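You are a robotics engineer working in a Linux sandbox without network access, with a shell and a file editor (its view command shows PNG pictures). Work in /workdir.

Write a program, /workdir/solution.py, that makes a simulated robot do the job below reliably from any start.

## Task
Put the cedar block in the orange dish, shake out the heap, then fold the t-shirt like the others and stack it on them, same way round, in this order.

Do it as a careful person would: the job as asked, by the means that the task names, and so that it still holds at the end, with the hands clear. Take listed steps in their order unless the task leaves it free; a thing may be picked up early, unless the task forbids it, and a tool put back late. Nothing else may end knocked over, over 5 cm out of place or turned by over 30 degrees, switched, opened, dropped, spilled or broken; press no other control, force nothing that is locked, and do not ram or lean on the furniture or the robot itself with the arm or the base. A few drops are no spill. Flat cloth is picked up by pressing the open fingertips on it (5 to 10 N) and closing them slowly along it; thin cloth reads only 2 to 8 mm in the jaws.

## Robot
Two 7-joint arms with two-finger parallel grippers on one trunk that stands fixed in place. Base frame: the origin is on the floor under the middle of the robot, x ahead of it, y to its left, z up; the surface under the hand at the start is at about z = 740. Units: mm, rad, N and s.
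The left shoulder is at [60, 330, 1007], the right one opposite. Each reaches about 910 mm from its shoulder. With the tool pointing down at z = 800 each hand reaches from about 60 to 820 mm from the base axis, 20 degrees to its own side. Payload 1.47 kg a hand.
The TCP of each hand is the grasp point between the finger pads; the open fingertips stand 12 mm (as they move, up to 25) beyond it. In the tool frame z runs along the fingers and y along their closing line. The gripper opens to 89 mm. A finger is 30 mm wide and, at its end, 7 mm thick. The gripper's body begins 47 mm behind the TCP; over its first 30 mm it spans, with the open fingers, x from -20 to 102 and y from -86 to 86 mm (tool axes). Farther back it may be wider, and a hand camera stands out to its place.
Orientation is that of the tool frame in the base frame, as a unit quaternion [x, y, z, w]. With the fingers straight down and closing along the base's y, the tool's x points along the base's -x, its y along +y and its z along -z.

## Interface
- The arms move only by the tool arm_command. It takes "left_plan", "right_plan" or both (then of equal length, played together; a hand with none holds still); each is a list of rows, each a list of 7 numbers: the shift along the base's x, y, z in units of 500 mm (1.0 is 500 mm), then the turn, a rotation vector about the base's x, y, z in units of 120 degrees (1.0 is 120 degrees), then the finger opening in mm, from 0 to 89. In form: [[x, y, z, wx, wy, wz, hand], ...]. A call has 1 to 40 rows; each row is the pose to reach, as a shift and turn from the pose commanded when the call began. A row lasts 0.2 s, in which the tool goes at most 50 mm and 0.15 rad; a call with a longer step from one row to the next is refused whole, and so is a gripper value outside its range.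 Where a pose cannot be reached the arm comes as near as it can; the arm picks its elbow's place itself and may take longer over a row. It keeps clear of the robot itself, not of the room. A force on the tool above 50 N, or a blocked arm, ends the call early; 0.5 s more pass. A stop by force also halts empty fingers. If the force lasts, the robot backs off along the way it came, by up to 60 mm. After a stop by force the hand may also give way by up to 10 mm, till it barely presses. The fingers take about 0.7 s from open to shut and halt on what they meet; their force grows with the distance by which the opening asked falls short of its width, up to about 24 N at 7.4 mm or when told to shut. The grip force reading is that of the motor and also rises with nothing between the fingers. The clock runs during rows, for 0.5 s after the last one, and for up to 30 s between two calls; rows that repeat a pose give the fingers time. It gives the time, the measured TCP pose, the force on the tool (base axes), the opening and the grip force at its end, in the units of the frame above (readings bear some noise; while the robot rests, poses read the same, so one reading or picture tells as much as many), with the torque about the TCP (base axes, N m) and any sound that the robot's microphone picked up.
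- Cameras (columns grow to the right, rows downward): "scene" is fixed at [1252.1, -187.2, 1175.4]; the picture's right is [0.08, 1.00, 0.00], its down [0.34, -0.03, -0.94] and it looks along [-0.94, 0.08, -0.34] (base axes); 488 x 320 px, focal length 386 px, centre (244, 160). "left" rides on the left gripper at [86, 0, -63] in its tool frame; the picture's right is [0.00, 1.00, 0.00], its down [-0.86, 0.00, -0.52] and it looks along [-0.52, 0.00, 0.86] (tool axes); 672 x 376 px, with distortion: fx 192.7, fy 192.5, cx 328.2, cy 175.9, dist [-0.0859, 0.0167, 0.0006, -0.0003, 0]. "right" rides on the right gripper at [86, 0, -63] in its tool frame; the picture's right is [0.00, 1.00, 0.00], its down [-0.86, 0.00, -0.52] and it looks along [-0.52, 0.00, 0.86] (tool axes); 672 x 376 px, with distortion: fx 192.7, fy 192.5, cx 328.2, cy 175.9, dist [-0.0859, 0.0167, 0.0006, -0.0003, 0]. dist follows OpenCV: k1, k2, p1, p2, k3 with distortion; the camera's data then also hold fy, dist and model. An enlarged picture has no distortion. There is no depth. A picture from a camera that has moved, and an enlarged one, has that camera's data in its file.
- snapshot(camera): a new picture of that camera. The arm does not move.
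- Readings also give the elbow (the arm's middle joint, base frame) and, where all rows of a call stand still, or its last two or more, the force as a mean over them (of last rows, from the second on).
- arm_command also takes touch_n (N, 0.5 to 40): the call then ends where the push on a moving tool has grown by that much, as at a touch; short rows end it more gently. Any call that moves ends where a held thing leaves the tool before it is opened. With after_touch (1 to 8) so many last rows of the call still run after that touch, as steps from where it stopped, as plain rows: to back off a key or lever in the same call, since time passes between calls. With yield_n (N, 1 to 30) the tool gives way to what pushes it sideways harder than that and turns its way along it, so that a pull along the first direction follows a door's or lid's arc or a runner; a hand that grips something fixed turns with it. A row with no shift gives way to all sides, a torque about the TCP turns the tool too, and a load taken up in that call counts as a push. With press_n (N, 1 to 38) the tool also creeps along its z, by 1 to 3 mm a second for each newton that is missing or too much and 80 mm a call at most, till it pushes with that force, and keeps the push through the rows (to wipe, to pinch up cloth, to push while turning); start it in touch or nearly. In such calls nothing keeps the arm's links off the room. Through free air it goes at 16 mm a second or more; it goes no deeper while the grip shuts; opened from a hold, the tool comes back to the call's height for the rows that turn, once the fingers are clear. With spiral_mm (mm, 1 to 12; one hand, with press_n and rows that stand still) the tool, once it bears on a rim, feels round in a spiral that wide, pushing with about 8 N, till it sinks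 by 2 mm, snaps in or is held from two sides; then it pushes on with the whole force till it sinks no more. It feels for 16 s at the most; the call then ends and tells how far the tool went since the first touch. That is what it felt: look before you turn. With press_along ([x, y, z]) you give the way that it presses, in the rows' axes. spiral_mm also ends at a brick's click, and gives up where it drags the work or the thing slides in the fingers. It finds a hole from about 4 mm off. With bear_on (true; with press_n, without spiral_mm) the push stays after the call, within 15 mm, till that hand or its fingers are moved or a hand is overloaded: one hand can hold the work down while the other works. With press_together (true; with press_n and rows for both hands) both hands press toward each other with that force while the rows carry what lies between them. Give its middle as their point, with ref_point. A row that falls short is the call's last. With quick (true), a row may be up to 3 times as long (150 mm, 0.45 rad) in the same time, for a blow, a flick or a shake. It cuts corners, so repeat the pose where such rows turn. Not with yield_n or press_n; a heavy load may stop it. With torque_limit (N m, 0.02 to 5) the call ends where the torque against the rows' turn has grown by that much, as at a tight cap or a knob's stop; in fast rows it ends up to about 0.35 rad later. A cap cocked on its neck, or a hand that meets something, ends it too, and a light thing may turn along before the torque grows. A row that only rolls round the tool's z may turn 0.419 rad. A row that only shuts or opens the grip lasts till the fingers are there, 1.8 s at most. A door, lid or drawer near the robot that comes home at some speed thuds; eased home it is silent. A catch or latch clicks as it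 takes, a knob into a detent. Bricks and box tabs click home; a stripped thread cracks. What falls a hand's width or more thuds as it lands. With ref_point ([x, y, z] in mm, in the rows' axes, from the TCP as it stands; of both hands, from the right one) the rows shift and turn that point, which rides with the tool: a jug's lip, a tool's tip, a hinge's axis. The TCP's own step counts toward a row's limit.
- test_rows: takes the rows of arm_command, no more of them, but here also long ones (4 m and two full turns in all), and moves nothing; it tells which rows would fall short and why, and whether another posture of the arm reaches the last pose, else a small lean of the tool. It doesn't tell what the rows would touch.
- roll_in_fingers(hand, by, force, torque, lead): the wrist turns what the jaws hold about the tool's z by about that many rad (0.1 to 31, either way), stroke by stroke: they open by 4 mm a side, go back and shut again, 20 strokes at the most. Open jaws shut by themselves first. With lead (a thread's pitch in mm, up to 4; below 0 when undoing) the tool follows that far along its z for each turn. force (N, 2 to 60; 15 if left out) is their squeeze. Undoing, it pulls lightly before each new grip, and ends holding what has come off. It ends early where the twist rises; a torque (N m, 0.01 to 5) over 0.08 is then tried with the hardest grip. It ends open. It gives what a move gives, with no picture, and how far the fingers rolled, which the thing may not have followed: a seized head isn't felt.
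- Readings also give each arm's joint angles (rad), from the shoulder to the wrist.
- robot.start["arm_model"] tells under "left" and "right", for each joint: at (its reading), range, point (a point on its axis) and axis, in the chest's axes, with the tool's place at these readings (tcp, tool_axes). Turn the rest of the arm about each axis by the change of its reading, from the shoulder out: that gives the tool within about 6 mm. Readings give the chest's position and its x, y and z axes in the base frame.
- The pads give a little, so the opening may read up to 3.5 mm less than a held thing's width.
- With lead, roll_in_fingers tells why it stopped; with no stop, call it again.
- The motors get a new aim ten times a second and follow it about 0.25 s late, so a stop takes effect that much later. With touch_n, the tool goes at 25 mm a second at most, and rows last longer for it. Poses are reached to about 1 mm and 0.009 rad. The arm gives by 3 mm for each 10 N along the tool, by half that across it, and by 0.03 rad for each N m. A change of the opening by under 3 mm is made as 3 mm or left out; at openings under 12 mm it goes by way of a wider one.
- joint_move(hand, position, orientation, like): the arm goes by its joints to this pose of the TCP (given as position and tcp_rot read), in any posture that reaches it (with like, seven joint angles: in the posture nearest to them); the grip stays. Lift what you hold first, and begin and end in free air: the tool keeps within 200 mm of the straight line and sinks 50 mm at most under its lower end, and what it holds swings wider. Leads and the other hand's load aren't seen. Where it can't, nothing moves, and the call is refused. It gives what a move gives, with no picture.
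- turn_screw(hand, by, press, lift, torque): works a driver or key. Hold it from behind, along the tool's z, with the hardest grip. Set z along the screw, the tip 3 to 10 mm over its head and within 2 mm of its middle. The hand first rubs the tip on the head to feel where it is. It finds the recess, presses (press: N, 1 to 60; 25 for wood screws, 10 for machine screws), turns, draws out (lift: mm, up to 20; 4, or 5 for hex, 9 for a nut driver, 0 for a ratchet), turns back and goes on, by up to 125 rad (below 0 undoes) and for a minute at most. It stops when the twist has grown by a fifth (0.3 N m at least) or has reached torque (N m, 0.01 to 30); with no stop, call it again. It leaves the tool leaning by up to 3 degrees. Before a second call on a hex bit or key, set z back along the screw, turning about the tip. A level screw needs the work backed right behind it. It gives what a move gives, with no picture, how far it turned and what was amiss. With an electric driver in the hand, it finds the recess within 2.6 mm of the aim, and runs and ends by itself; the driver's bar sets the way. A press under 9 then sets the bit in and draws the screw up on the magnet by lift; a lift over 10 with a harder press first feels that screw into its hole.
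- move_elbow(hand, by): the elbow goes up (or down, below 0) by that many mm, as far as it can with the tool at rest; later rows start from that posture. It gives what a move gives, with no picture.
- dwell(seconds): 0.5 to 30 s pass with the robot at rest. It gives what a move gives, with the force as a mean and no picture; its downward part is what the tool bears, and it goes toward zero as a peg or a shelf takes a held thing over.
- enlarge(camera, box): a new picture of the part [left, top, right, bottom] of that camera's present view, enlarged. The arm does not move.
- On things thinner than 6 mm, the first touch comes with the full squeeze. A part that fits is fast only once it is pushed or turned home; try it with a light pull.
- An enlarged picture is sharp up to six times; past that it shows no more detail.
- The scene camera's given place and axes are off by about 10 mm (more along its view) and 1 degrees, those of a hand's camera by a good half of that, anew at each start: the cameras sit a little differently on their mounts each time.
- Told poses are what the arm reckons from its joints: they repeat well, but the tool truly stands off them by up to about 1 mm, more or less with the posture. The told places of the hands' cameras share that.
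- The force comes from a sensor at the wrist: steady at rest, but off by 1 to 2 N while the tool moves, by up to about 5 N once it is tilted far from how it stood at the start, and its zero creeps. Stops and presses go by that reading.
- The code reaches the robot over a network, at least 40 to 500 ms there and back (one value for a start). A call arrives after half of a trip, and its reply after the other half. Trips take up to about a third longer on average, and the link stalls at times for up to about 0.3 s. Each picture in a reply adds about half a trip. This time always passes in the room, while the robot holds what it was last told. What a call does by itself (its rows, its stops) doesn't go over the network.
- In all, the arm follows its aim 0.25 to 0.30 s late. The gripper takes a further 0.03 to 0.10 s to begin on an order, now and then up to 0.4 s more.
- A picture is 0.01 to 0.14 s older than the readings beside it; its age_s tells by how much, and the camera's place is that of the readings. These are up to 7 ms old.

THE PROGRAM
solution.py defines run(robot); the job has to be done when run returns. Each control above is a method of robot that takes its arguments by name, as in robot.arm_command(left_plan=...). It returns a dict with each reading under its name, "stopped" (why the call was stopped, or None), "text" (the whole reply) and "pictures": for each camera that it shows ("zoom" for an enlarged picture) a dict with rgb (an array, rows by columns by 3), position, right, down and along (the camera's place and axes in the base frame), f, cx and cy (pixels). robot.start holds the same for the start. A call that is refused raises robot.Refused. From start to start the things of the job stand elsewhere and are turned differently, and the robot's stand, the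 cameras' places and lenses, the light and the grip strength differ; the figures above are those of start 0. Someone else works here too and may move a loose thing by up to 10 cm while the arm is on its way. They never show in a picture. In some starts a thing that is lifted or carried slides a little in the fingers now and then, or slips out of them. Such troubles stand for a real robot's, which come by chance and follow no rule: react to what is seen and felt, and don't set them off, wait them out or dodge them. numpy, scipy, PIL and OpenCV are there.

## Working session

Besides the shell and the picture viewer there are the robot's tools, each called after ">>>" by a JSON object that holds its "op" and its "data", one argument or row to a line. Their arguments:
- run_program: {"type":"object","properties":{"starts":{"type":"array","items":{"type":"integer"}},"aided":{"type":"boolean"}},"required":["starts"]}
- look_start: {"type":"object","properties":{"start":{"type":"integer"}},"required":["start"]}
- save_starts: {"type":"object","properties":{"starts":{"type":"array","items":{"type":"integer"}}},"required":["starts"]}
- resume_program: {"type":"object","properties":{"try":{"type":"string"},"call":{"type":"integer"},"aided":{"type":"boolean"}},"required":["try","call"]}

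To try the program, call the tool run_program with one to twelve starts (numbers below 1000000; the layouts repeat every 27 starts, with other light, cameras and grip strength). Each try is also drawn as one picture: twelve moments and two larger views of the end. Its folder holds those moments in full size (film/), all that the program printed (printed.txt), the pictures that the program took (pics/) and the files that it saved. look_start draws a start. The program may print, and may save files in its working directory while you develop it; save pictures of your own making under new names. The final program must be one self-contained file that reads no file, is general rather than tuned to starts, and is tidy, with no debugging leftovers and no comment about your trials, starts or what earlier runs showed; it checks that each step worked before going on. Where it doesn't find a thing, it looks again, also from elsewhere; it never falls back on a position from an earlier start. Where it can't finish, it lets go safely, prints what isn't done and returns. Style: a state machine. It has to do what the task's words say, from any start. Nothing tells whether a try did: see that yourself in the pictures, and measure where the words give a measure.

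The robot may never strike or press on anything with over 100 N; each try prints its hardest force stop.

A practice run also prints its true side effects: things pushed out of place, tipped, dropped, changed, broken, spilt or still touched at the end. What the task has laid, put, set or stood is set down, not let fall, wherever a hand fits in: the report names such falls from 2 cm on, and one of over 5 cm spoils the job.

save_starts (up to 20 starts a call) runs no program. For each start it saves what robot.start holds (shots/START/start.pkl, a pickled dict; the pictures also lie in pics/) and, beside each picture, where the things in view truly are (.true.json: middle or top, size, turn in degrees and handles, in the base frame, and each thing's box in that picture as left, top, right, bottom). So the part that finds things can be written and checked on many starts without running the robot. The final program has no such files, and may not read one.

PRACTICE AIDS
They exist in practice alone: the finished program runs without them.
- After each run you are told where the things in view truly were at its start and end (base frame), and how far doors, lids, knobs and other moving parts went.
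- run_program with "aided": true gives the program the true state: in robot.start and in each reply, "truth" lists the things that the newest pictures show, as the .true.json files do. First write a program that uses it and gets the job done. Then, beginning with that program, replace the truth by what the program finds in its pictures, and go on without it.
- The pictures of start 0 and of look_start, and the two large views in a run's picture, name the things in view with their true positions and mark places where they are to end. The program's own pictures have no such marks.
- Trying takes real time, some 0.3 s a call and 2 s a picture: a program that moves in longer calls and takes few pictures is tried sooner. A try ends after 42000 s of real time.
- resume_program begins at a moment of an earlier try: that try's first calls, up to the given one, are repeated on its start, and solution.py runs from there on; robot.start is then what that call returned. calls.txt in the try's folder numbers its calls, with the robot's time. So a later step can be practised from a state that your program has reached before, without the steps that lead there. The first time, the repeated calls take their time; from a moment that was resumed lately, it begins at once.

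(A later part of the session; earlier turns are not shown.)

```bash
cd /workdir; ls; cat build.sh; wc -l src/*; cat src/a_head.py src/b_arms.py
```

```text
build.sh
dev
pics
runs
shots
solution.py
src
src_018
start0
tmp
#!/bin/bash
cd /workdir; cat src/a_head.py src/b_arms.py src/c_vision.py src/d_things.py src/e_job.py > tmp/clean.py
if [ "$1" = clean ]; then cp tmp/clean.py solution.py; else cat tmp/clean.py src/z_debug.py $1 > solution.py; fi
python3 -c "import ast;ast.parse(open('solution.py').read())"
   50 src/a_head.py
  189 src/b_arms.py
  200 src/c_vision.py
  224 src/d_things.py
  544 src/e_job.py
   56 src/z_debug.py
 1263 total
"""Put the cedar block in the dish, shake out the t-shirt, fold it and stack it on the pile.

Lengths are in mm and angles in degrees, in the robot's base frame.
"""
import math
from collections import Counter
from dataclasses import dataclass, replace

import cv2
import numpy as np
from scipy.optimize import least_squares
from scipy.spatial import cKDTree
from scipy.spatial.transform import Rotation

TABLE = 740.0
HANDS = ("left", "right")
SIDE = {"left": 1, "right": -1}
OTHER = {"left": "right", "right": "left"}


class GiveUp(Exception):
    """The job cannot be finished."""


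# ---------------------------------------------------------------- plane geometry

def unit(v):
    return np.asarray(v, float) / max(np.linalg.norm(v), 1e-9)


def heading(v):
    return math.degrees(math.atan2(v[1], v[0]))


def direction(angle):
    return np.array([math.cos(math.radians(angle)), math.sin(math.radians(angle))])


def left_of(v):
    return np.array([-v[1], v[0]])


def wrapped(angle, period=360):
    return (angle + period / 2) % period - period / 2


def distance(a, b):
    return float(np.linalg.norm(np.asarray(a, float) - b))


# ---------------------------------------------------------------- arms

SHOULDER = {hand: np.array([60.0, 330.0 * SIDE[hand], 1007.0]) for hand in HANDS}
TIP_BEYOND_TCP = 25.0           # ends of the shut fingers
TIP_TO_WRIST, WRIST_OFFSET = 272.0, 76.0
SHORTEST, LONGEST = 112.0, 625.0  # usable distance from shoulder to wrist
OPEN = 89.0
CLEAR = 900.0                   # the fingers pass over all things at this height
FINGERS_DOWN = Rotation.from_quat([0, 1, 0, 0])


@dataclass(frozen=True)
class Pose:
    """Place of the shut fingertips, turn about the vertical, tilt of the fingers and opening.

    The yaw counts whole turns. The lean points the way the fingers do; its length is the tilt.
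    """
    xy: np.ndarray
    z: float
    yaw: float
    lean: np.ndarray = (0.0, 0.0)
    grip: float = 0.0

    def but(self, **changes):
        return replace(self, **changes)

    def shifted(self, dxy=(0.0, 0.0), dz=0.0):
        return self.but(xy=np.add(self.xy, dxy), z=self.z + dz)

    def vector(self):
        return np.array([*self.xy, self.z, self.yaw, *self.lean, self.grip], float)

    def toward(self, other, part):
        v = self.vector() + part * (other.vector() - self.vector())
        return Pose(v[:2], v[2], v[3], v[4:6], v[6])

    def rotation(self):
        return tilt(self.lean) * Rotation.from_euler("z", self.yaw, degrees=True) * FINGERS_DOWN

    def behind_tip(self, length):
        return self.vector()[:3] - self.rotation().apply([0, 0, length])


def tilt(lean):
    return Rotation.from_rotvec(np.radians([lean[1], -lean[0], 0.0]))


def azimuth(hand, xy):
    return heading(np.asarray(xy) - SHOULDER[hand][:2])


def stretch(hand, pose):
    """Distance from the shoulder to the wrist."""
    arm = pose.behind_tip(TIP_TO_WRIST) - SHOULDER[hand]
    along = arm @ pose.rotation().apply([0, 0, 1])
    return math.hypot(along, math.sqrt(max(arm @ arm - along ** 2, 0)) - WRIST_OFFSET)


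def out_of_reach(hand, pose):
    length = stretch(hand, pose)
    return max(length - LONGEST, SHORTEST - length, 0)


def within_reach(hand, pose, line=None):
    """The pose with as little more lean as the arm needs to get there, along the line if one is given."""
    line = direction(azimuth(hand, pose.xy)) if line is None else line
    options = (pose.but(lean=np.add(pose.lean, angle * line)) for angle in sorted(range(-70, 71, 2), key=abs))
    return min(options, key=lambda option: out_of_reach(hand, option))


def nearer_hand(*places):
    return min(HANDS, key=lambda hand: max(distance(xy, SHOULDER[hand][:2]) for xy in places))


def yaw_near(hand, xy, yaw, period, middle=180):
    """Of the yaws that are a period apart, the one nearest this place in the last joint's range."""
    wanted = azimuth(hand, xy) + SIDE[hand] * middle
    return wanted + wrapped(yaw - wanted, period)


def closing_yaw(hand, xy, line, middle=180):
    """The yaw at which the jaws close along the line."""
    return yaw_near(hand, xy, heading(line) - 90, 180, middle)


class Arms:
    """Moves the hands through poses and keeps track of where they are."""

    def __init__(self, robot):
        self.robot = robot
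        self.reply = robot.start
        self.pose = {hand: self._read(hand, self.width(hand)) for hand in HANDS}

    def width(self, hand):
        return self.reply[hand + "_grip_width"]

    def _read(self, hand, grip):
        rotation = Rotation.from_quat(self.reply[hand + "_tcp_rot"])
        fingers = rotation.apply([0, 0, 1])
        tip = np.array(self.reply[hand + "_position"]) + TIP_BEYOND_TCP * fingers
        lean = math.degrees(math.acos(np.clip(-fingers[2], -1, 1))) * unit(fingers[:2])
        yaw = heading((tilt(lean).inv() * rotation).apply([-1, 0, 0]))
        last_joint = math.degrees(self.reply[hand + "_joint angles"][6])
        return Pose(tip[:2], tip[2], yaw_near(hand, tip[:2], yaw, 360, 180 + last_joint), lean, min(grip, OPEN))

    def _note(self, reply, grips):
        self.reply = reply
        self.pose = {hand: self._read(hand, grips.get(hand, self.pose[hand].grip)) for hand in HANDS}

    def _plan(self, hand, rows):
        start = self.pose[hand]
        return [[*((row.behind_tip(TIP_BEYOND_TCP) - start.behind_tip(TIP_BEYOND_TCP)) / 500).tolist(),
                 *((row.rotation() * start.rotation().inv()).as_rotvec() / math.radians(120)).tolist(),
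                 float(np.clip(row.grip, 0, OPEN))] for row in rows]

    def move(self, ways, step=42.0, rest=0, **options):
        """Take each hand through its list of poses, in step with the other. False if it didn't get there."""
        turn = 21.0 if options.get("quick") else 7.2
        ways = {hand: [within_reach(hand, pose) for pose in way] for hand, way in ways.items()}
        while any(ways.values()):
            rows = self._next_rows(ways, step, turn)
            if not any(ways.values()):
                rows = {hand: (r + r[-1:] * rest)[:40] for hand, r in rows.items()}
            reply = self.robot.arm_command(**{hand + "_plan": self._plan(hand, r) for hand, r in rows.items()}, **options)
            self._note(reply, {hand: r[-1].grip for hand, r in rows.items()})
            astray = max(distance(self.pose[hand].xy, r[-1].xy) for hand, r in rows.items())
            if reply["stopped"] or astray > 15:
                return False
        return True

    def _next_rows(self, ways, step, turn):
        """Rows for one call; the poses that they get to are taken off the ways."""
        at = {hand: self.pose[hand] for hand in ways}
        rows = {hand: [] for hand in ways}
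        for _ in range(40):
            gaps = [way[0].vector() - at[hand].vector() for hand, way in ways.items()]
            left = max(1, *(math.ceil(max(np.linalg.norm(g[:3]) / step, np.linalg.norm(g[3:6]) / turn) - 1e-6) for g in gaps))
            for hand, way in ways.items():
                at[hand] = way.pop(0) if left == 1 else at[hand].toward(way[0], 1 / left)
                rows[hand].append(at[hand])
            if not any(ways.values()) or any(np.linalg.norm((at[h].vector() - self.pose[h].vector())[3:6]) > 150 for h in ways):
                break
        return rows

    def travel(self, ways):
        """Move briskly through free air."""
        return self.move(ways, step=110.0, rest=1, quick=True)

    def approach(self, goals):
        """Rise clear of all things, cross over and come to the given poses from above."""
        for _ in range(2):
            for hand in goals:
                if abs(self.reply[hand + "_joint angles"][2]) > 0.9 and self.gap() > 300:
                    self.travel({hand: [self.pose[hand].but(z=max(self.pose[hand].z, CLEAR + 50))]})
                    self.unwind(hand)
            if self.travel({hand: [self.pose[hand].but(z=max(self.pose[hand].z, CLEAR))] * 2 + [goal.but(z=max(goal.z, CLEAR))]
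                            for hand, goal in goals.items()}):
                return all(goal.z >= CLEAR for goal in goals.values()) or self.move({hand: [goal] for hand, goal in goals.items()})
        return False

    def gap(self):
        return distance(self.pose["left"].xy, self.pose["right"].xy)

    def parked(self, hand):
        return Pose(np.array([300.0, 540.0 * SIDE[hand]]), 1130.0, 200.0 * SIDE[hand], grip=OPEN)

    def make_room(self, *working):
        """Park the hands that have nothing to do."""
        idle = [hand for hand in HANDS if hand not in working and distance(self.pose[hand].xy, self.parked(hand).xy) > 20]
        if idle:
            self.approach({hand: self.parked(hand) for hand in idle})

    def holding(self, *hands):
        return all(self.width(hand) > 0.8 for hand in hands)

    def unwind(self, hand):
        """Bring the arm into its plain posture, elbow up, from which it reaches all of the table."""
        pose = self.pose[hand]
        swing = math.radians(azimuth(hand, pose.xy))
        roll = SIDE[hand] * (math.radians(pose.yaw) - swing) - math.pi
        try:
            reply = self.robot.joint_move(hand=hand, position=pose.behind_tip(TIP_BEYOND_TCP).tolist(),
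                                          orientation=pose.rotation().as_quat().tolist(),
                                          like=[-SIDE[hand] * swing, 0.0, 0.0, 1.7, 0.0, 1.5, roll])
        except self.robot.Refused:
            return
        self._note(reply, {})
```

```bash
cd /workdir; cat src/e_job.py
```

```text
# ---------------------------------------------------------------- handling cloth

PINCH_OPENING = 40.0
EDGE_INSET = 9.0                               # the outer finger lands beside the cloth
GRIP_DEPTH = EDGE_INSET + PINCH_OPENING / 2    # this much of an edge ends up between the jaws
FOLD_AT_SHOULDER, FOLD_AT_HEM = 100.0, 86.0    # half widths at which the sides are turned in
CUFF_OFFSET = 35.0
HEM_SHORT_OF_COLLAR = 35.0
SCOOP_TILT, SCOOP_DEPTH = 35.0, 22.0
HANDS_APART = 128.0                            # side by side, with the cameras outward
STEEPEST = 45.0                                # most lean with which a hand stays clear of the things on the table
# Half the outline of the folded shirt, about its middle.
FOLD_CORNER, SHOULDER_CORNER, PACKET_LENGTH = np.array([-109.0, 88.0]), np.array([82.0, 94.0]), 226.0


def tip_recess(opening):
    """How far the fingertips draw back as they open."""
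    return float(np.interp(opening, [30, 45, 60, 75, 89], [0.0, 1.6, 4.0, 7.8, 12.9]))


def pinch_pose(hand, place, closing, middle=180, level=TABLE + 2):
    """Open fingertips on either side of a place. They lean, across the closing line, only if the arm needs it."""
    upright = Pose(place, level, closing_yaw(hand, place, closing, middle), grip=PINCH_OPENING)
    pose = upright
    for _ in range(2):
        lean = within_reach(hand, pose.but(lean=(0, 0)), left_of(closing)).lean
        angle = math.radians(np.linalg.norm(lean))
        # A leaning finger lands on its corner, half its width from its middle.
        pose = upright.but(lean=lean).shifted(15 * min(1.0, angle / 0.2) * math.cos(angle) * unit(lean), 15 * math.sin(angle))
    return pose


def corner_pinch(hand, cloth, index):
    """A pinch of a corner: over its longer edge, or else as the arm gets there most upright."""
    tip = cloth.outline[index]
    edges = sorted(cloth.edges_at(index), key=lambda edge: -edge[1])
    inward = unit(edges[0][0] + edges[1][0])
    options = []
    for along, _ in edges:
        across = left_of(along) * np.sign(left_of(along) @ inward)
        options.append(pinch_pose(hand, tip + 20 * along + 5 * across, across))
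    options.append(pinch_pose(hand, tip + 27 * inward, left_of(direction(azimuth(hand, tip)))))
    return min(zip(options, (0, 14, 10)), key=lambda o: np.linalg.norm(o[0].lean) + o[1] + out_of_reach(hand, o[0]))[0]


def mirrored(point, on_line, along):
    across = left_of(along)
    return point - 2 * across * (across @ (point - on_line))


def arc(start, end, height):
    """Poses on a half ellipse from one pose over to another."""
    count = max(6, int(distance(start.xy, end.xy) / 21))
    parts = np.arange(1, count + 1) / count
    return [start.toward(end, t).but(xy=start.toward(end, (1 - math.cos(math.pi * t)) / 2).xy).shifted(dz=height * math.sin(math.pi * t))
            for t in parts]


LAY = ((0, 0, 0), (0.2, 0.25, 8), (0.6, 0.64, 20), (0.87, 0.91, 28), (1, 1, 30))


class Hands:
    """What the hands do with cloth."""

    def __init__(self, arms):
        self.arms = arms

    def pinch(self, poses):
        """Press the open fingertips on the cloth and close them along it. True if every hand has cloth."""
        self.arms.make_room(*poses)
        if (max(np.linalg.norm(pose.lean) for pose in poses.values()) > STEEPEST
                or not self.arms.approach({hand: pose.shifted(dz=40) for hand, pose in poses.items()})):
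            return False
        self.arms.move({hand: [pose.shifted(dz=20), pose.shifted(dz=8), pose] for hand, pose in poses.items()})
        self.arms.move({hand: [self.arms.pose[hand].but(grip=pose.grip * part) for part in (1, 0.8, 0.6, 0.4, 0.2, 0, 0)]
                        for hand, pose in poses.items()}, press_n=7, press_along=[0, 0, -1])
        if self.arms.holding(*poses):
            return True
        self.let_go(list(poses), np.zeros(2))
        return False

    def let_go(self, hands, onward, length=40.0):
        """Open a little and stroke the end of the cloth flat on the way out."""
        def way(pose):
            return [pose, pose.shifted(0.5 * length * onward), pose.shifted(length * onward, 6), pose.shifted((length + 8) * onward, 45)]

        self.arms.move({hand: way(self.arms.pose[hand].but(grip=22.0)) for hand in hands}, step=22)
        if self.arms.gap() < 240:
            apart = unit(self.arms.pose["left"].xy - self.arms.pose["right"].xy)
            self.arms.travel({hand: [self.arms.pose[hand].shifted(70 * SIDE[hand] * apart, 70)] for hand in HANDS})

    def wipe(self, strokes, level, opening=0.0, force=3.0):
        """Press the fingertips lightly on the cloth and draw it along. Each stroke is a start, an end and a closing line."""
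        poses = {hand: Pose(start, level, closing_yaw(hand, start, closing), grip=opening) for hand, (start, _, closing) in strokes.items()}
        self.arms.make_room(*poses)
        if not self.arms.approach({hand: pose.shifted(dz=35) for hand, pose in poses.items()}):
            return
        self.arms.move({hand: [pose.shifted(dz=12), pose.shifted(dz=-tip_recess(opening))] for hand, pose in poses.items()})
        self.arms.move({hand: [self.arms.pose[hand].but(xy=end)] for hand, (_, end, _) in strokes.items()},
                       step=12, rest=1, press_n=force, press_along=[0, 0, -1])
        self.arms.move({hand: [self.arms.pose[hand].shifted(dz=40)] for hand in poses})

    def turn_in(self, pose, hand, inward, natural, natural_inward, on_line, along, land=16.0):
        """Pinch an edge and lay it over a fold line, where its natural place has its mirror image."""
        if not self.pinch({hand: pose}):
            return False
        goal = mirrored(natural + PINCH_OPENING / 2 * natural_inward, on_line, along)
        onward = -mirrored(natural_inward, np.zeros(2), along)
        turn = wrapped(heading(-onward) - heading(inward), 180)
        start = self.arms.pose[hand].but(z=pose.z)
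        end = Pose(goal, TABLE + land, start.yaw + turn, -20 * onward)
        self.arms.move({hand: arc(start, within_reach(hand, end), 0.35 * distance(start.xy, goal))})
        held = self.arms.holding(hand)
        self.let_go([hand], onward)
        return held

    def scoop(self, edges, inward, yaws):
        """Slide the lower fingers under a folded edge and close on all its layers."""
        sine, cosine = math.sin(math.radians(SCOOP_TILT)), math.cos(math.radians(SCOOP_TILT))

        def pose(hand, depth, opening, lift):
            return Pose(edges[hand] + (depth + opening / 2 * cosine) * inward, TABLE + (opening / 2 + 7) * sine + lift,
                        yaws[hand], SCOOP_TILT * inward, opening)

        self.arms.make_room(*edges)
        if not self.arms.approach({hand: pose(hand, -16, 36, 8) for hand in edges}):
            return False
        self.arms.move({hand: [pose(hand, -16, 36, -8)] for hand in edges}, step=4, touch_n=2)
        lift = min(self.arms.pose[hand].z - pose(hand, 0, 36, 0).z for hand in edges)
        self.arms.move({hand: [pose(hand, SCOOP_DEPTH, 36, lift)]
                        + [pose(hand, SCOOP_DEPTH, opening, lift + 1) for opening in (28, 20, 12)]
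                        + [pose(hand, SCOOP_DEPTH, 6, lift + 1).but(grip=0.0)] for hand in edges}, step=10, rest=1)
        if self.arms.holding(*edges):
            return True
        self.let_go(list(edges), -inward)
        return False

    def carry(self, hands, source, goal, level, flip):
        """Take a folded shirt by one edge, let it hang and lay it down again, its free edge first.

        Source and goal are frames from the middle of that edge into the shirt.
        """
        arms, hang = self.arms, source.length - SCOOP_DEPTH
        turn = wrapped(heading(goal.axis) - heading(source.axis) + 180 * flip)
        if len(hands) == 2:
            offsets = {hand: SIDE[hand] * HANDS_APART / 2 for hand in hands}
            yaws = {hand: closing_yaw(hand, source.middle, source.axis, 270) for hand in hands}
        else:
            hand, = hands
            offsets = {hand: 0.0}
            options = [(closing_yaw(hand, source.middle, source.axis, middle), turn + way) for middle in (90, 270) for way in (-360, 0, 360)]
            yaw, turn = min(options, key=lambda o: max(abs(SIDE[hand] * (y - azimuth(hand, xy)) - 180) for y, xy in (
                (o[0], source.middle), (sum(o), goal.middle), (sum(o), goal.world(source.length)))))
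            yaws = {hand: yaw}
        across = np.sign(source.axis[0]) or 1
        if not self.scoop({hand: source.world(0, across * v) for hand, v in offsets.items()}, source.axis, yaws):
            return False
        top, ways = level + hang + 35, {}
        for hand, v in offsets.items():
            ways[hand] = [Pose(source.world(SCOOP_DEPTH + u, across * v * wider), z, yaws[hand], lean * source.axis)
                          for u, z, lean, wider in ((15, 820, 25, 1.0), (0.4 * hang, TABLE + 0.82 * hang, 10, 1.03), (0.7 * hang, top, 0, 1.06))]
            ways[hand].append(Pose(goal.world(source.length + 8, 1.06 * v), top, yaws[hand] + turn))
        if not arms.move(ways, rest=2) or not arms.holding(*hands):
            raise GiveUp("the folded shirt was lost on the way")
        self.note()
        arms.move({hand: [Pose(goal.world(source.length - t * (hang + 3), 1.04 * v), level + 10 + (1 - s) * (hang - 6), yaws[hand] + turn, lean * goal.axis)
                          for t, s, lean in LAY] for hand, v in offsets.items()}, step=25)
        self.settle(hands, goal)
        self.let_go(hands, -goal.axis, 36.0)
        return True

    def note(self):
        pass

    def settle(self, hands, goal):
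        pass

    def spread(self, hand, place, across, level):
        """Smooth out a pleat by opening the fingertips on it."""
        pose = Pose(place, level + 30, closing_yaw(hand, place, across), grip=30.0)
        self.arms.approach({hand: pose})
        self.arms.move({hand: [pose.but(z=level)]}, step=5, touch_n=2)
        touch = self.arms.pose[hand]
        self.arms.move({hand: [touch.but(grip=g).shifted(dz=-tip_recess(g)) for g in np.linspace(38, OPEN, 7)]
                        + [touch.but(grip=OPEN).shifted(dz=dz) for dz in (15, 55)]})


# ---------------------------------------------------------------- the job

class Job:
    """The state machine. Each state looks, acts, and returns the state that comes next."""

    STEPS = ("putting the block in the dish", "shaking out the heap", "folding the t-shirt", "stacking the t-shirt")
    TRIES = 6

    def __init__(self, robot):
        self.arms = Arms(robot)
        self.hands = Hands(self.arms)
        self.eyes = Eyes(robot, self.arms)
        self.steps_done = 0
        self.pile_level = TABLE + 46
        self.pile = self.dish = self.block = self.shirt_at = self.frame = None

    def run(self, state):
        visits = Counter()
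        while state is not None:
            visits[state] += 1
            if visits[state] > self.TRIES:
                raise GiveUp(f"{state.__name__.replace('_', ' ')} failed too often")
            state = state()

    # What several states need.

    def see_pile(self):
        self.pile = self.eyes.locate("pile", lambda view, near: find_pile(view, near, self.pile_level), self.pile and self.pile.middle)

    def see_shirt(self, level=TABLE + 3, height=560.0, hand=None):
        cloth = self.eyes.locate("shirt", lambda view, near: Cloth.find(view, near, level), self.shirt_at, height, hand)
        self.shirt_at = cloth.middle
        return cloth

    def near_end(self, margin):
        """The x nearest to the robot at which cloth is laid."""
        return max(self.eyes.table.corners()[:, 0].min() + margin, 235.0)

    def is_free(self, place, margin):
        return (place[0] > self.near_end(margin) and self.eyes.table.beyond(place) < -margin
                and min(self.pile.beyond(place) - 25, self.dish.beyond(place)) > margin)

    def lane(self, *parts):
        """The y nearest the robot's middle at which parts (x from, x to, half width) lie free on the table."""
        ys = np.arange(-600.0, 600.0, 5)
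        sides = self.eyes.table.corners()[:, 1]
        room = np.minimum(ys - sides.min(), sides.max() - ys) - max(part[2] for part in parts) + 15
        for corners in (self.pile.corners(25), self.dish.corners()):
            low, high = corners.min(axis=0), corners.max(axis=0)
            for start, end, half in parts:
                if start < high[0] and end > low[0]:
                    room = np.minimum(room, np.maximum(low[1] - ys, ys - high[1]) - half)
        return ys[np.argmin(abs(ys) + 20 * np.maximum(30 - room, 0))]

    def abreast(self, x, y, z, half_span):
        """Both hands side by side, with their jaws closing along x."""
        return {hand: Pose(np.array([x, y + SIDE[hand] * half_span]), z, SIDE[hand] * (90.0 if abs(pose.yaw) < 180 else 270.0))
                for hand, pose in self.arms.pose.items()}

    def both(self, *stations, **options):
        self.arms.move({hand: [station[hand] for station in stations] for hand in HANDS}, **options)

    def shake(self, dx, dz):
        rest = dict(self.arms.pose)
        flick = {hand: pose.shifted((dx, 0), dz) for hand, pose in rest.items()}
        self.both(flick, rest, flick, rest, rest, step=135, quick=True)

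    # The states.

    def survey(self):
        for hand in HANDS:
            self.arms.unwind(hand)
        self.eyes.survey()
        self.see_pile()
        return self.find_block

    def find_block(self):
        def on_its_support(view, near):
            block = find_block(view, near, self.pile_level)
            if block and self.pile.beyond(block.middle) < 10:
                return block, self.pile_level
            block = find_block(view, near, TABLE + 3)
            return block and (block, TABLE + 3)

        self.dish = self.eyes.locate("dish", find_dish, self.dish and self.dish.middle, 380.0)
        self.block, self.support = self.eyes.locate("block", on_its_support, self.block and self.block.middle, 380.0)
        if self.dish.beyond(self.block.corners()).max() < 0:
            self.steps_done = 1
            self.see_pile()
            return self.take_heap
        return self.move_block

    def move_block(self):
        arms, block, dish = self.arms, self.block, self.dish
        hand = nearer_hand(block.middle, dish.middle)
        grip = Pose(block.middle, self.support + BLOCK_HEIGHT + 12, closing_yaw(hand, block.middle, left_of(block.axis)), grip=block.width + 24)
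        arms.make_room(hand)
        arms.approach({hand: grip})
        arms.move({hand: [grip.but(z=self.support - 15)]}, step=5, touch_n=2)
        touched = arms.pose[hand].z + tip_recess(grip.grip)
        if touched > self.support + 0.6 * BLOCK_HEIGHT:
            return self.find_block
        held = grip.but(z=touched + 4, grip=max(block.width - 16, 0))
        arms.move({hand: [held.but(grip=grip.grip), held]}, rest=2)
        if arms.width(hand) < held.grip + 3:
            arms.move({hand: [held.but(grip=grip.grip)]})
            return self.find_block
        if self.support > TABLE + BLOCK_HEIGHT:
            self.pile_level = touched
        yaw = held.yaw + wrapped(heading(dish.axis) - heading(block.axis), 180)
        over = held.but(xy=dish.middle, z=self.pile_level + 20, yaw=yaw_near(hand, dish.middle, yaw, 180, 180))
        if arms.move({hand: [held.but(z=over.z), over, over.but(z=TABLE + 26)]}):
            arms.move({hand: [over.but(z=TABLE)]}, step=4, touch_n=3)
            self.block = replace(block, middle=dish.middle)
        free = arms.pose[hand].but(grip=min(arms.width(hand) + 11, OPEN))
        arms.move({hand: [free, free, free.shifted(dz=40)]})
        return self.find_block

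    def take_heap(self):
        """Pinch the two corners of the heap that lie farthest apart."""
        cloth = self.see_shirt(TABLE + 2, 480.0)
        corners = cloth.farthest_corners()
        poses = {hand: corner_pinch(hand, cloth, corners[hand]) for hand in HANDS}
        if max(np.linalg.norm(pose.lean) for pose in poses.values()) > 27 and self.draw_nearer(cloth, corners):
            return self.take_heap
        return self.shake_out if self.hands.pinch(poses) else self.take_heap

    def draw_nearer(self, cloth, corners):
        """Draw the heap along by one corner till each hand gets at its own. False if that would not help."""
        tips = {hand: cloth.outline[index] for hand, index in corners.items()}
        drags = ((lead, direction(heading(tips[lead] - cloth.middle) + swerve), length)
                 for length in range(0, 600, 10) for swerve in sorted(range(-50, 51, 10), key=abs) for lead in HANDS)
        for lead, onward, length in drags:
            moved = {hand: tips[hand] + max(length - (0 if hand == lead else 40), 0) * onward for hand in HANDS}
            if all(distance(moved[hand], SHOULDER[hand][:2]) < 750 for hand in HANDS) and self.is_free(moved[lead], 60):
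                break
        else:
            return False
        if length == 0:
            return False
        hand = nearer_hand(tips[lead])
        pose = corner_pinch(hand, cloth, corners[lead])
        if self.hands.pinch({hand: pose}):
            start = pose.but(grip=0.0)
            end = start.but(xy=pose.xy + max(length, 60) * onward, z=TABLE + 5, lean=(0, 0))
            self.arms.move({hand: [start.shifted(10 * onward, 25), end.shifted(-15 * onward, 20), end]}, step=35)
            self.hands.let_go([hand], onward, 25.0)
            self.shirt_at = cloth.middle + (length - 40) * onward
        return True

    def shake_out(self):
        """Lift the shirt by the two corners, pull them apart, shake it and draw it out over the table."""
        arms, x = self.arms, self.near_end(45)
        y = self.lane((x - 40, x + 140, 250), (x, x + 430, 170))
        start = dict(arms.pose)
        half = max(distance(start["left"].xy, start["right"].xy) / 2, 180.0)
        up = self.abreast(x + 300, y, 1080.0, half)
        halfway = {hand: start[hand].toward(up[hand], 0.4).but(z=960.0) for hand in HANDS}
        self.both({hand: pose.shifted(dz=70) for hand, pose in start.items()}, halfway, up)
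        if arms.holding(*HANDS):
            self.both({hand: arms.pose[hand].shifted((0, SIDE[hand] * (300 - half))) for hand in HANDS}, step=5, touch_n=3)
            half = distance(arms.pose["left"].xy, arms.pose["right"].xy) / 2 - 5
            self.both(self.abreast(x + 330, y, 1075.0, half))
            self.shake(0, 110)
        self.both(*(self.abreast(x + dx, y, z, half) for dx, z in ((400, 1050), (60, 800), (0, 760))))
        self.hands.let_go(HANDS, np.array([-1.0, 0.0]), 20.0)
        self.shirt_at = np.array([x + 140, y])
        return self.judge_shirt

    def judge_shirt(self):
        """See how the shirt lies and choose what it needs next."""
        self.cloth = self.see_shirt()
        self.frame = self.cloth.lying_open()
        if self.frame and self.cloth.daisy is None:
            self.steps_done = 2
            return self.spread_sleeves
        self.frame = self.cloth.hem() or self.frame and replace(self.frame, width=2 * HEM_CORNER[1])
        return self.lay_flat if self.frame else self.take_heap

    def hem_pinches(self, cloth, hem, inset, middle):
        """A pinch for each hand near one end of a hem."""
        places = []
        for side in (1, -1):
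            v = max(hem.width / 2 - inset, HANDS_APART / 2)
            while depth_in(cloth.outline, hem.world(EDGE_INSET + 12, side * v)) < 10 and v > HANDS_APART / 2 + 3:
                v -= 3
            places.append(hem.world(cloth.ends(hem, side * v, 10)[0] + EDGE_INSET, side * v))
        places.sort(key=lambda place: -place[1])
        return {hand: pinch_pose(hand, place, hem.axis, middle, TABLE + 3) for hand, place in zip(HANDS, places)}

    def lay_flat(self):
        """Hang the shirt by its hem, shake it and lay it on its front."""
        arms, hem = self.arms, self.frame
        poses = self.hem_pinches(self.cloth, hem, 18, 150)
        if not self.hands.pinch(poses):
            return self.judge_shirt
        # The side that faces the way in which the hands go comes to lie below.
        front = np.sign(hem.axis[0]) * (-1 if self.cloth.daisy is None else 1)
        near = self.near_end(30)
        x = near if front < 0 else near + 450
        y = self.lane((x - 315 * front - 85, x - 315 * front + 85, 245), (near, near + 500, 175))
        half = distance(poses["left"].xy, poses["right"].xy) / 2 - 2
        start = dict(arms.pose)
        up = self.abreast(near + 360, y, 1215.0, half)
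        halfway = {hand: start[hand].toward(up[hand], 0.5).shifted(50 * hem.axis) for hand in HANDS}
        self.both({hand: pose.shifted(dz=55) for hand, pose in start.items()}, halfway, up)
        self.shake(-60, 0)
        stations = ((515, 1195), (400, 1095), (285, 995), (172, 893), (75, 800), (GRIP_DEPTH + 12, 760), (GRIP_DEPTH, 746))
        self.both(*(self.abreast(x - front * back, y, z, half) for back, z in stations))
        self.hands.let_go(HANDS, np.array([front, 0.0]))
        self.shirt_at = np.array([near + 220, y])
        return self.judge_shirt

    def spread_sleeves(self):
        """Draw the sleeves out till they lie flat."""
        frame = self.frame
        for _ in range(2):
            strokes = {}
            for hand, side in zip(HANDS, np.sign(frame.axis[0]) * np.array([1, -1])):
                tip = frame.local(self.cloth.cuff(frame, side)[0])
                inset = np.array([-14, -14 * side])
                strokes[hand] = frame.world(*tip + inset), frame.world(*CUFF_TIP * (1, side) + inset + (0, 3 * side)), left_of(frame.axis)
            if max(distance(start, end) for start, end, _ in strokes.values()) < 16:
                break
            self.draw_sleeves(strokes)
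            self.cloth = self.see_shirt()
            frame = self.cloth.lying_open()
            if frame is None:
                return self.judge_shirt
        self.frame = frame
        return self.fold_sides

    def draw_sleeves(self, strokes):
        self.hands.wipe(strokes, TABLE + 4)

    def fold_sides(self):
        """Turn each side in, first by the corner of the hem and then by the cuff."""
        cloth, hem = self.cloth, self.frame
        for side in (-1, 1):
            for by_cuff in (False, True):
                collar = cloth.collar(hem)
                frame = Box(hem.middle, unit(collar - hem.middle))
                on_line = frame.world(SHOULDER_POINT[0], side * FOLD_AT_SHOULDER)
                along = unit(on_line - frame.world(0, side * FOLD_AT_HEM))
                if by_cuff:
                    tip, down_cuff = cloth.cuff(frame, side)
                    inward = left_of(down_cuff) * np.sign(left_of(down_cuff) @ (collar - tip))
                    place = tip + CUFF_OFFSET * down_cuff + EDGE_INSET * inward
                    natural_tip, natural_low = (frame.world(u, side * v) for u, v in (CUFF_TIP, CUFF_LOW))
                    natural_inward = side * left_of(unit(natural_low - natural_tip))
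                    natural = natural_tip + CUFF_OFFSET * unit(natural_low - natural_tip) + EDGE_INSET * natural_inward
                else:
                    inward = natural_inward = -side * left_of(frame.axis)
                    place = natural = frame.world(25, cloth.sides(frame, 30)[side < 0]) + EDGE_INSET * inward
                hand = nearer_hand(place, mirrored(natural, on_line, along))
                for _ in range(2):
                    if self.hands.turn_in(pinch_pose(hand, place, inward), hand, inward, natural, natural_inward, on_line, along, 16.0 if by_cuff else 10.0):
                        break
                else:
                    return self.judge_shirt
                cloth = self.see_shirt(TABLE + 5, hand=hand)
        self.cloth, self.frame = cloth, Box(hem.middle, unit(cloth.collar(hem) - hem.middle))
        return self.fold_in_half

    def fold_in_half(self):
        """Lay the hem over to just short of the collar."""
        cloth, frame = self.cloth, self.frame
        left, right = cloth.sides(frame, 35)
        hem = Box(frame.world(0, (left + right) / 2), frame.axis, 0.0, left - right)
        poses = self.hem_pinches(cloth, hem, 22, 270)
        if not self.hands.pinch(poses):
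            self.cloth = self.see_shirt(TABLE + 6)
            return self.fold_in_half
        goal = frame.world(frame.local(cloth.collar(frame))[0] - HEM_SHORT_OF_COLLAR - GRIP_DEPTH, np.mean(cloth.sides(frame, 350)))
        half = distance(poses["left"].xy, poses["right"].xy) / 2
        ways = {}
        for hand, pose in poses.items():
            end = pose.but(xy=goal + np.sign(hem.local(pose.xy)[1]) * half * left_of(frame.axis), z=TABLE + 26, lean=(0, 0), grip=0.0)
            ways[hand] = arc(pose.but(grip=0.0), within_reach(hand, end), 125.0)
        count = min(map(len, ways.values()))
        self.arms.move({hand: way[-count:] for hand, way in ways.items()})
        self.hands.let_go(HANDS, frame.axis)
        self.shirt_at = frame.world(320)
        return self.turn_over

    def see_packet(self):
        """The folded shirt on the table, as a frame from the middle of its fold to its collar."""
        cloth = self.see_shirt(TABLE + 12, 450.0)
        frame = replace(self.frame, middle=cloth.middle)
        left, right = cloth.sides(frame, -55)
        fold = np.mean([cloth.ends(frame, (left + right) / 2 + v, 12)[0] for v in (-55, 0, 55)])
        start = frame.world(fold, (left + right) / 2)
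        self.cloth = cloth
        return Box(start, frame.axis, frame.local(cloth.outline)[:, 0].max() - fold, left - right)

    def on_pile(self, length):
        return Box(self.pile.world(-length / 2), self.pile.axis)

    def both_reach_pile(self):
        return distance(self.pile.world(PACKET_LENGTH / 2, HANDS_APART / 2), SHOULDER["left"][:2]) < 885

    def turn_over(self):
        """Turn the folded shirt face up with one hand; if the other cannot help later, lay it straight on the pile."""
        self.see_pile()
        packet = self.see_packet()
        self.steps_done = 3
        if self.both_reach_pile():
            x = self.near_end(70) + 30
            goal, level = Box(np.array([x, self.lane((x - 60, x + 260, 135))]), np.array([1.0, 0.0])), TABLE
        else:
            goal, level = self.on_pile(packet.length), self.pile_level
        if not self.flip(packet, goal, level):
            return self.turn_over
        self.frame, self.shirt_at = goal, goal.world(packet.length / 2)
        return self.stack if level == TABLE else self.tidy

    def flip(self, packet, goal, level):
        return self.hands.carry([nearer_hand(packet.middle, goal.world(packet.length))], packet, goal, level, flip=True)

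    def stack(self):
        """Take the folded shirt by both ends of its fold and lay it on the pile."""
        packet = self.see_packet()
        if not self.hands.carry(HANDS, packet, self.on_pile(packet.length), self.pile_level, flip=self.cloth.daisy is None):
            return self.stack
        self.shirt_at = self.pile.middle
        return self.tidy

    def tidy(self):
        """Draw out the corner that falls shortest of the pile's."""
        pile = self.pile
        for _ in range(4):
            cloth = self.see_shirt(self.pile_level + 10, 420.0)
            faults = []
            for corner, toward in ((FOLD_CORNER, (-1, 1)), (SHOULDER_CORNER, (0.8, 1))):
                for side in (1, -1):
                    outward = unit(np.multiply(toward, (1, side)))
                    found = pile.local(cloth.outline[cloth.outermost(pile, outward)])
                    shift = corner * (1, side) - found
                    faults.append((shift @ outward, found - 24 * outward, shift))
            short, start, shift = max(faults, key=lambda fault: fault[0])
            if short < 10:
                break
            start, end = pile.world(*start), pile.world(*start + shift)
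            self.hands.wipe({nearer_hand(start): (start, end, unit(end - start))}, self.pile_level + 6)
        else:
            self.see_shirt(self.pile_level + 10, 420.0)
        self.steps_done = 4
        self.arms.make_room()
        return None


def run(robot):
    job = Job(robot)
    try:
        job.run(job.survey)
    except (GiveUp, robot.Refused) as reason:
        print(f"Not done: {', '.join(job.STEPS[job.steps_done:])} ({reason})")
```

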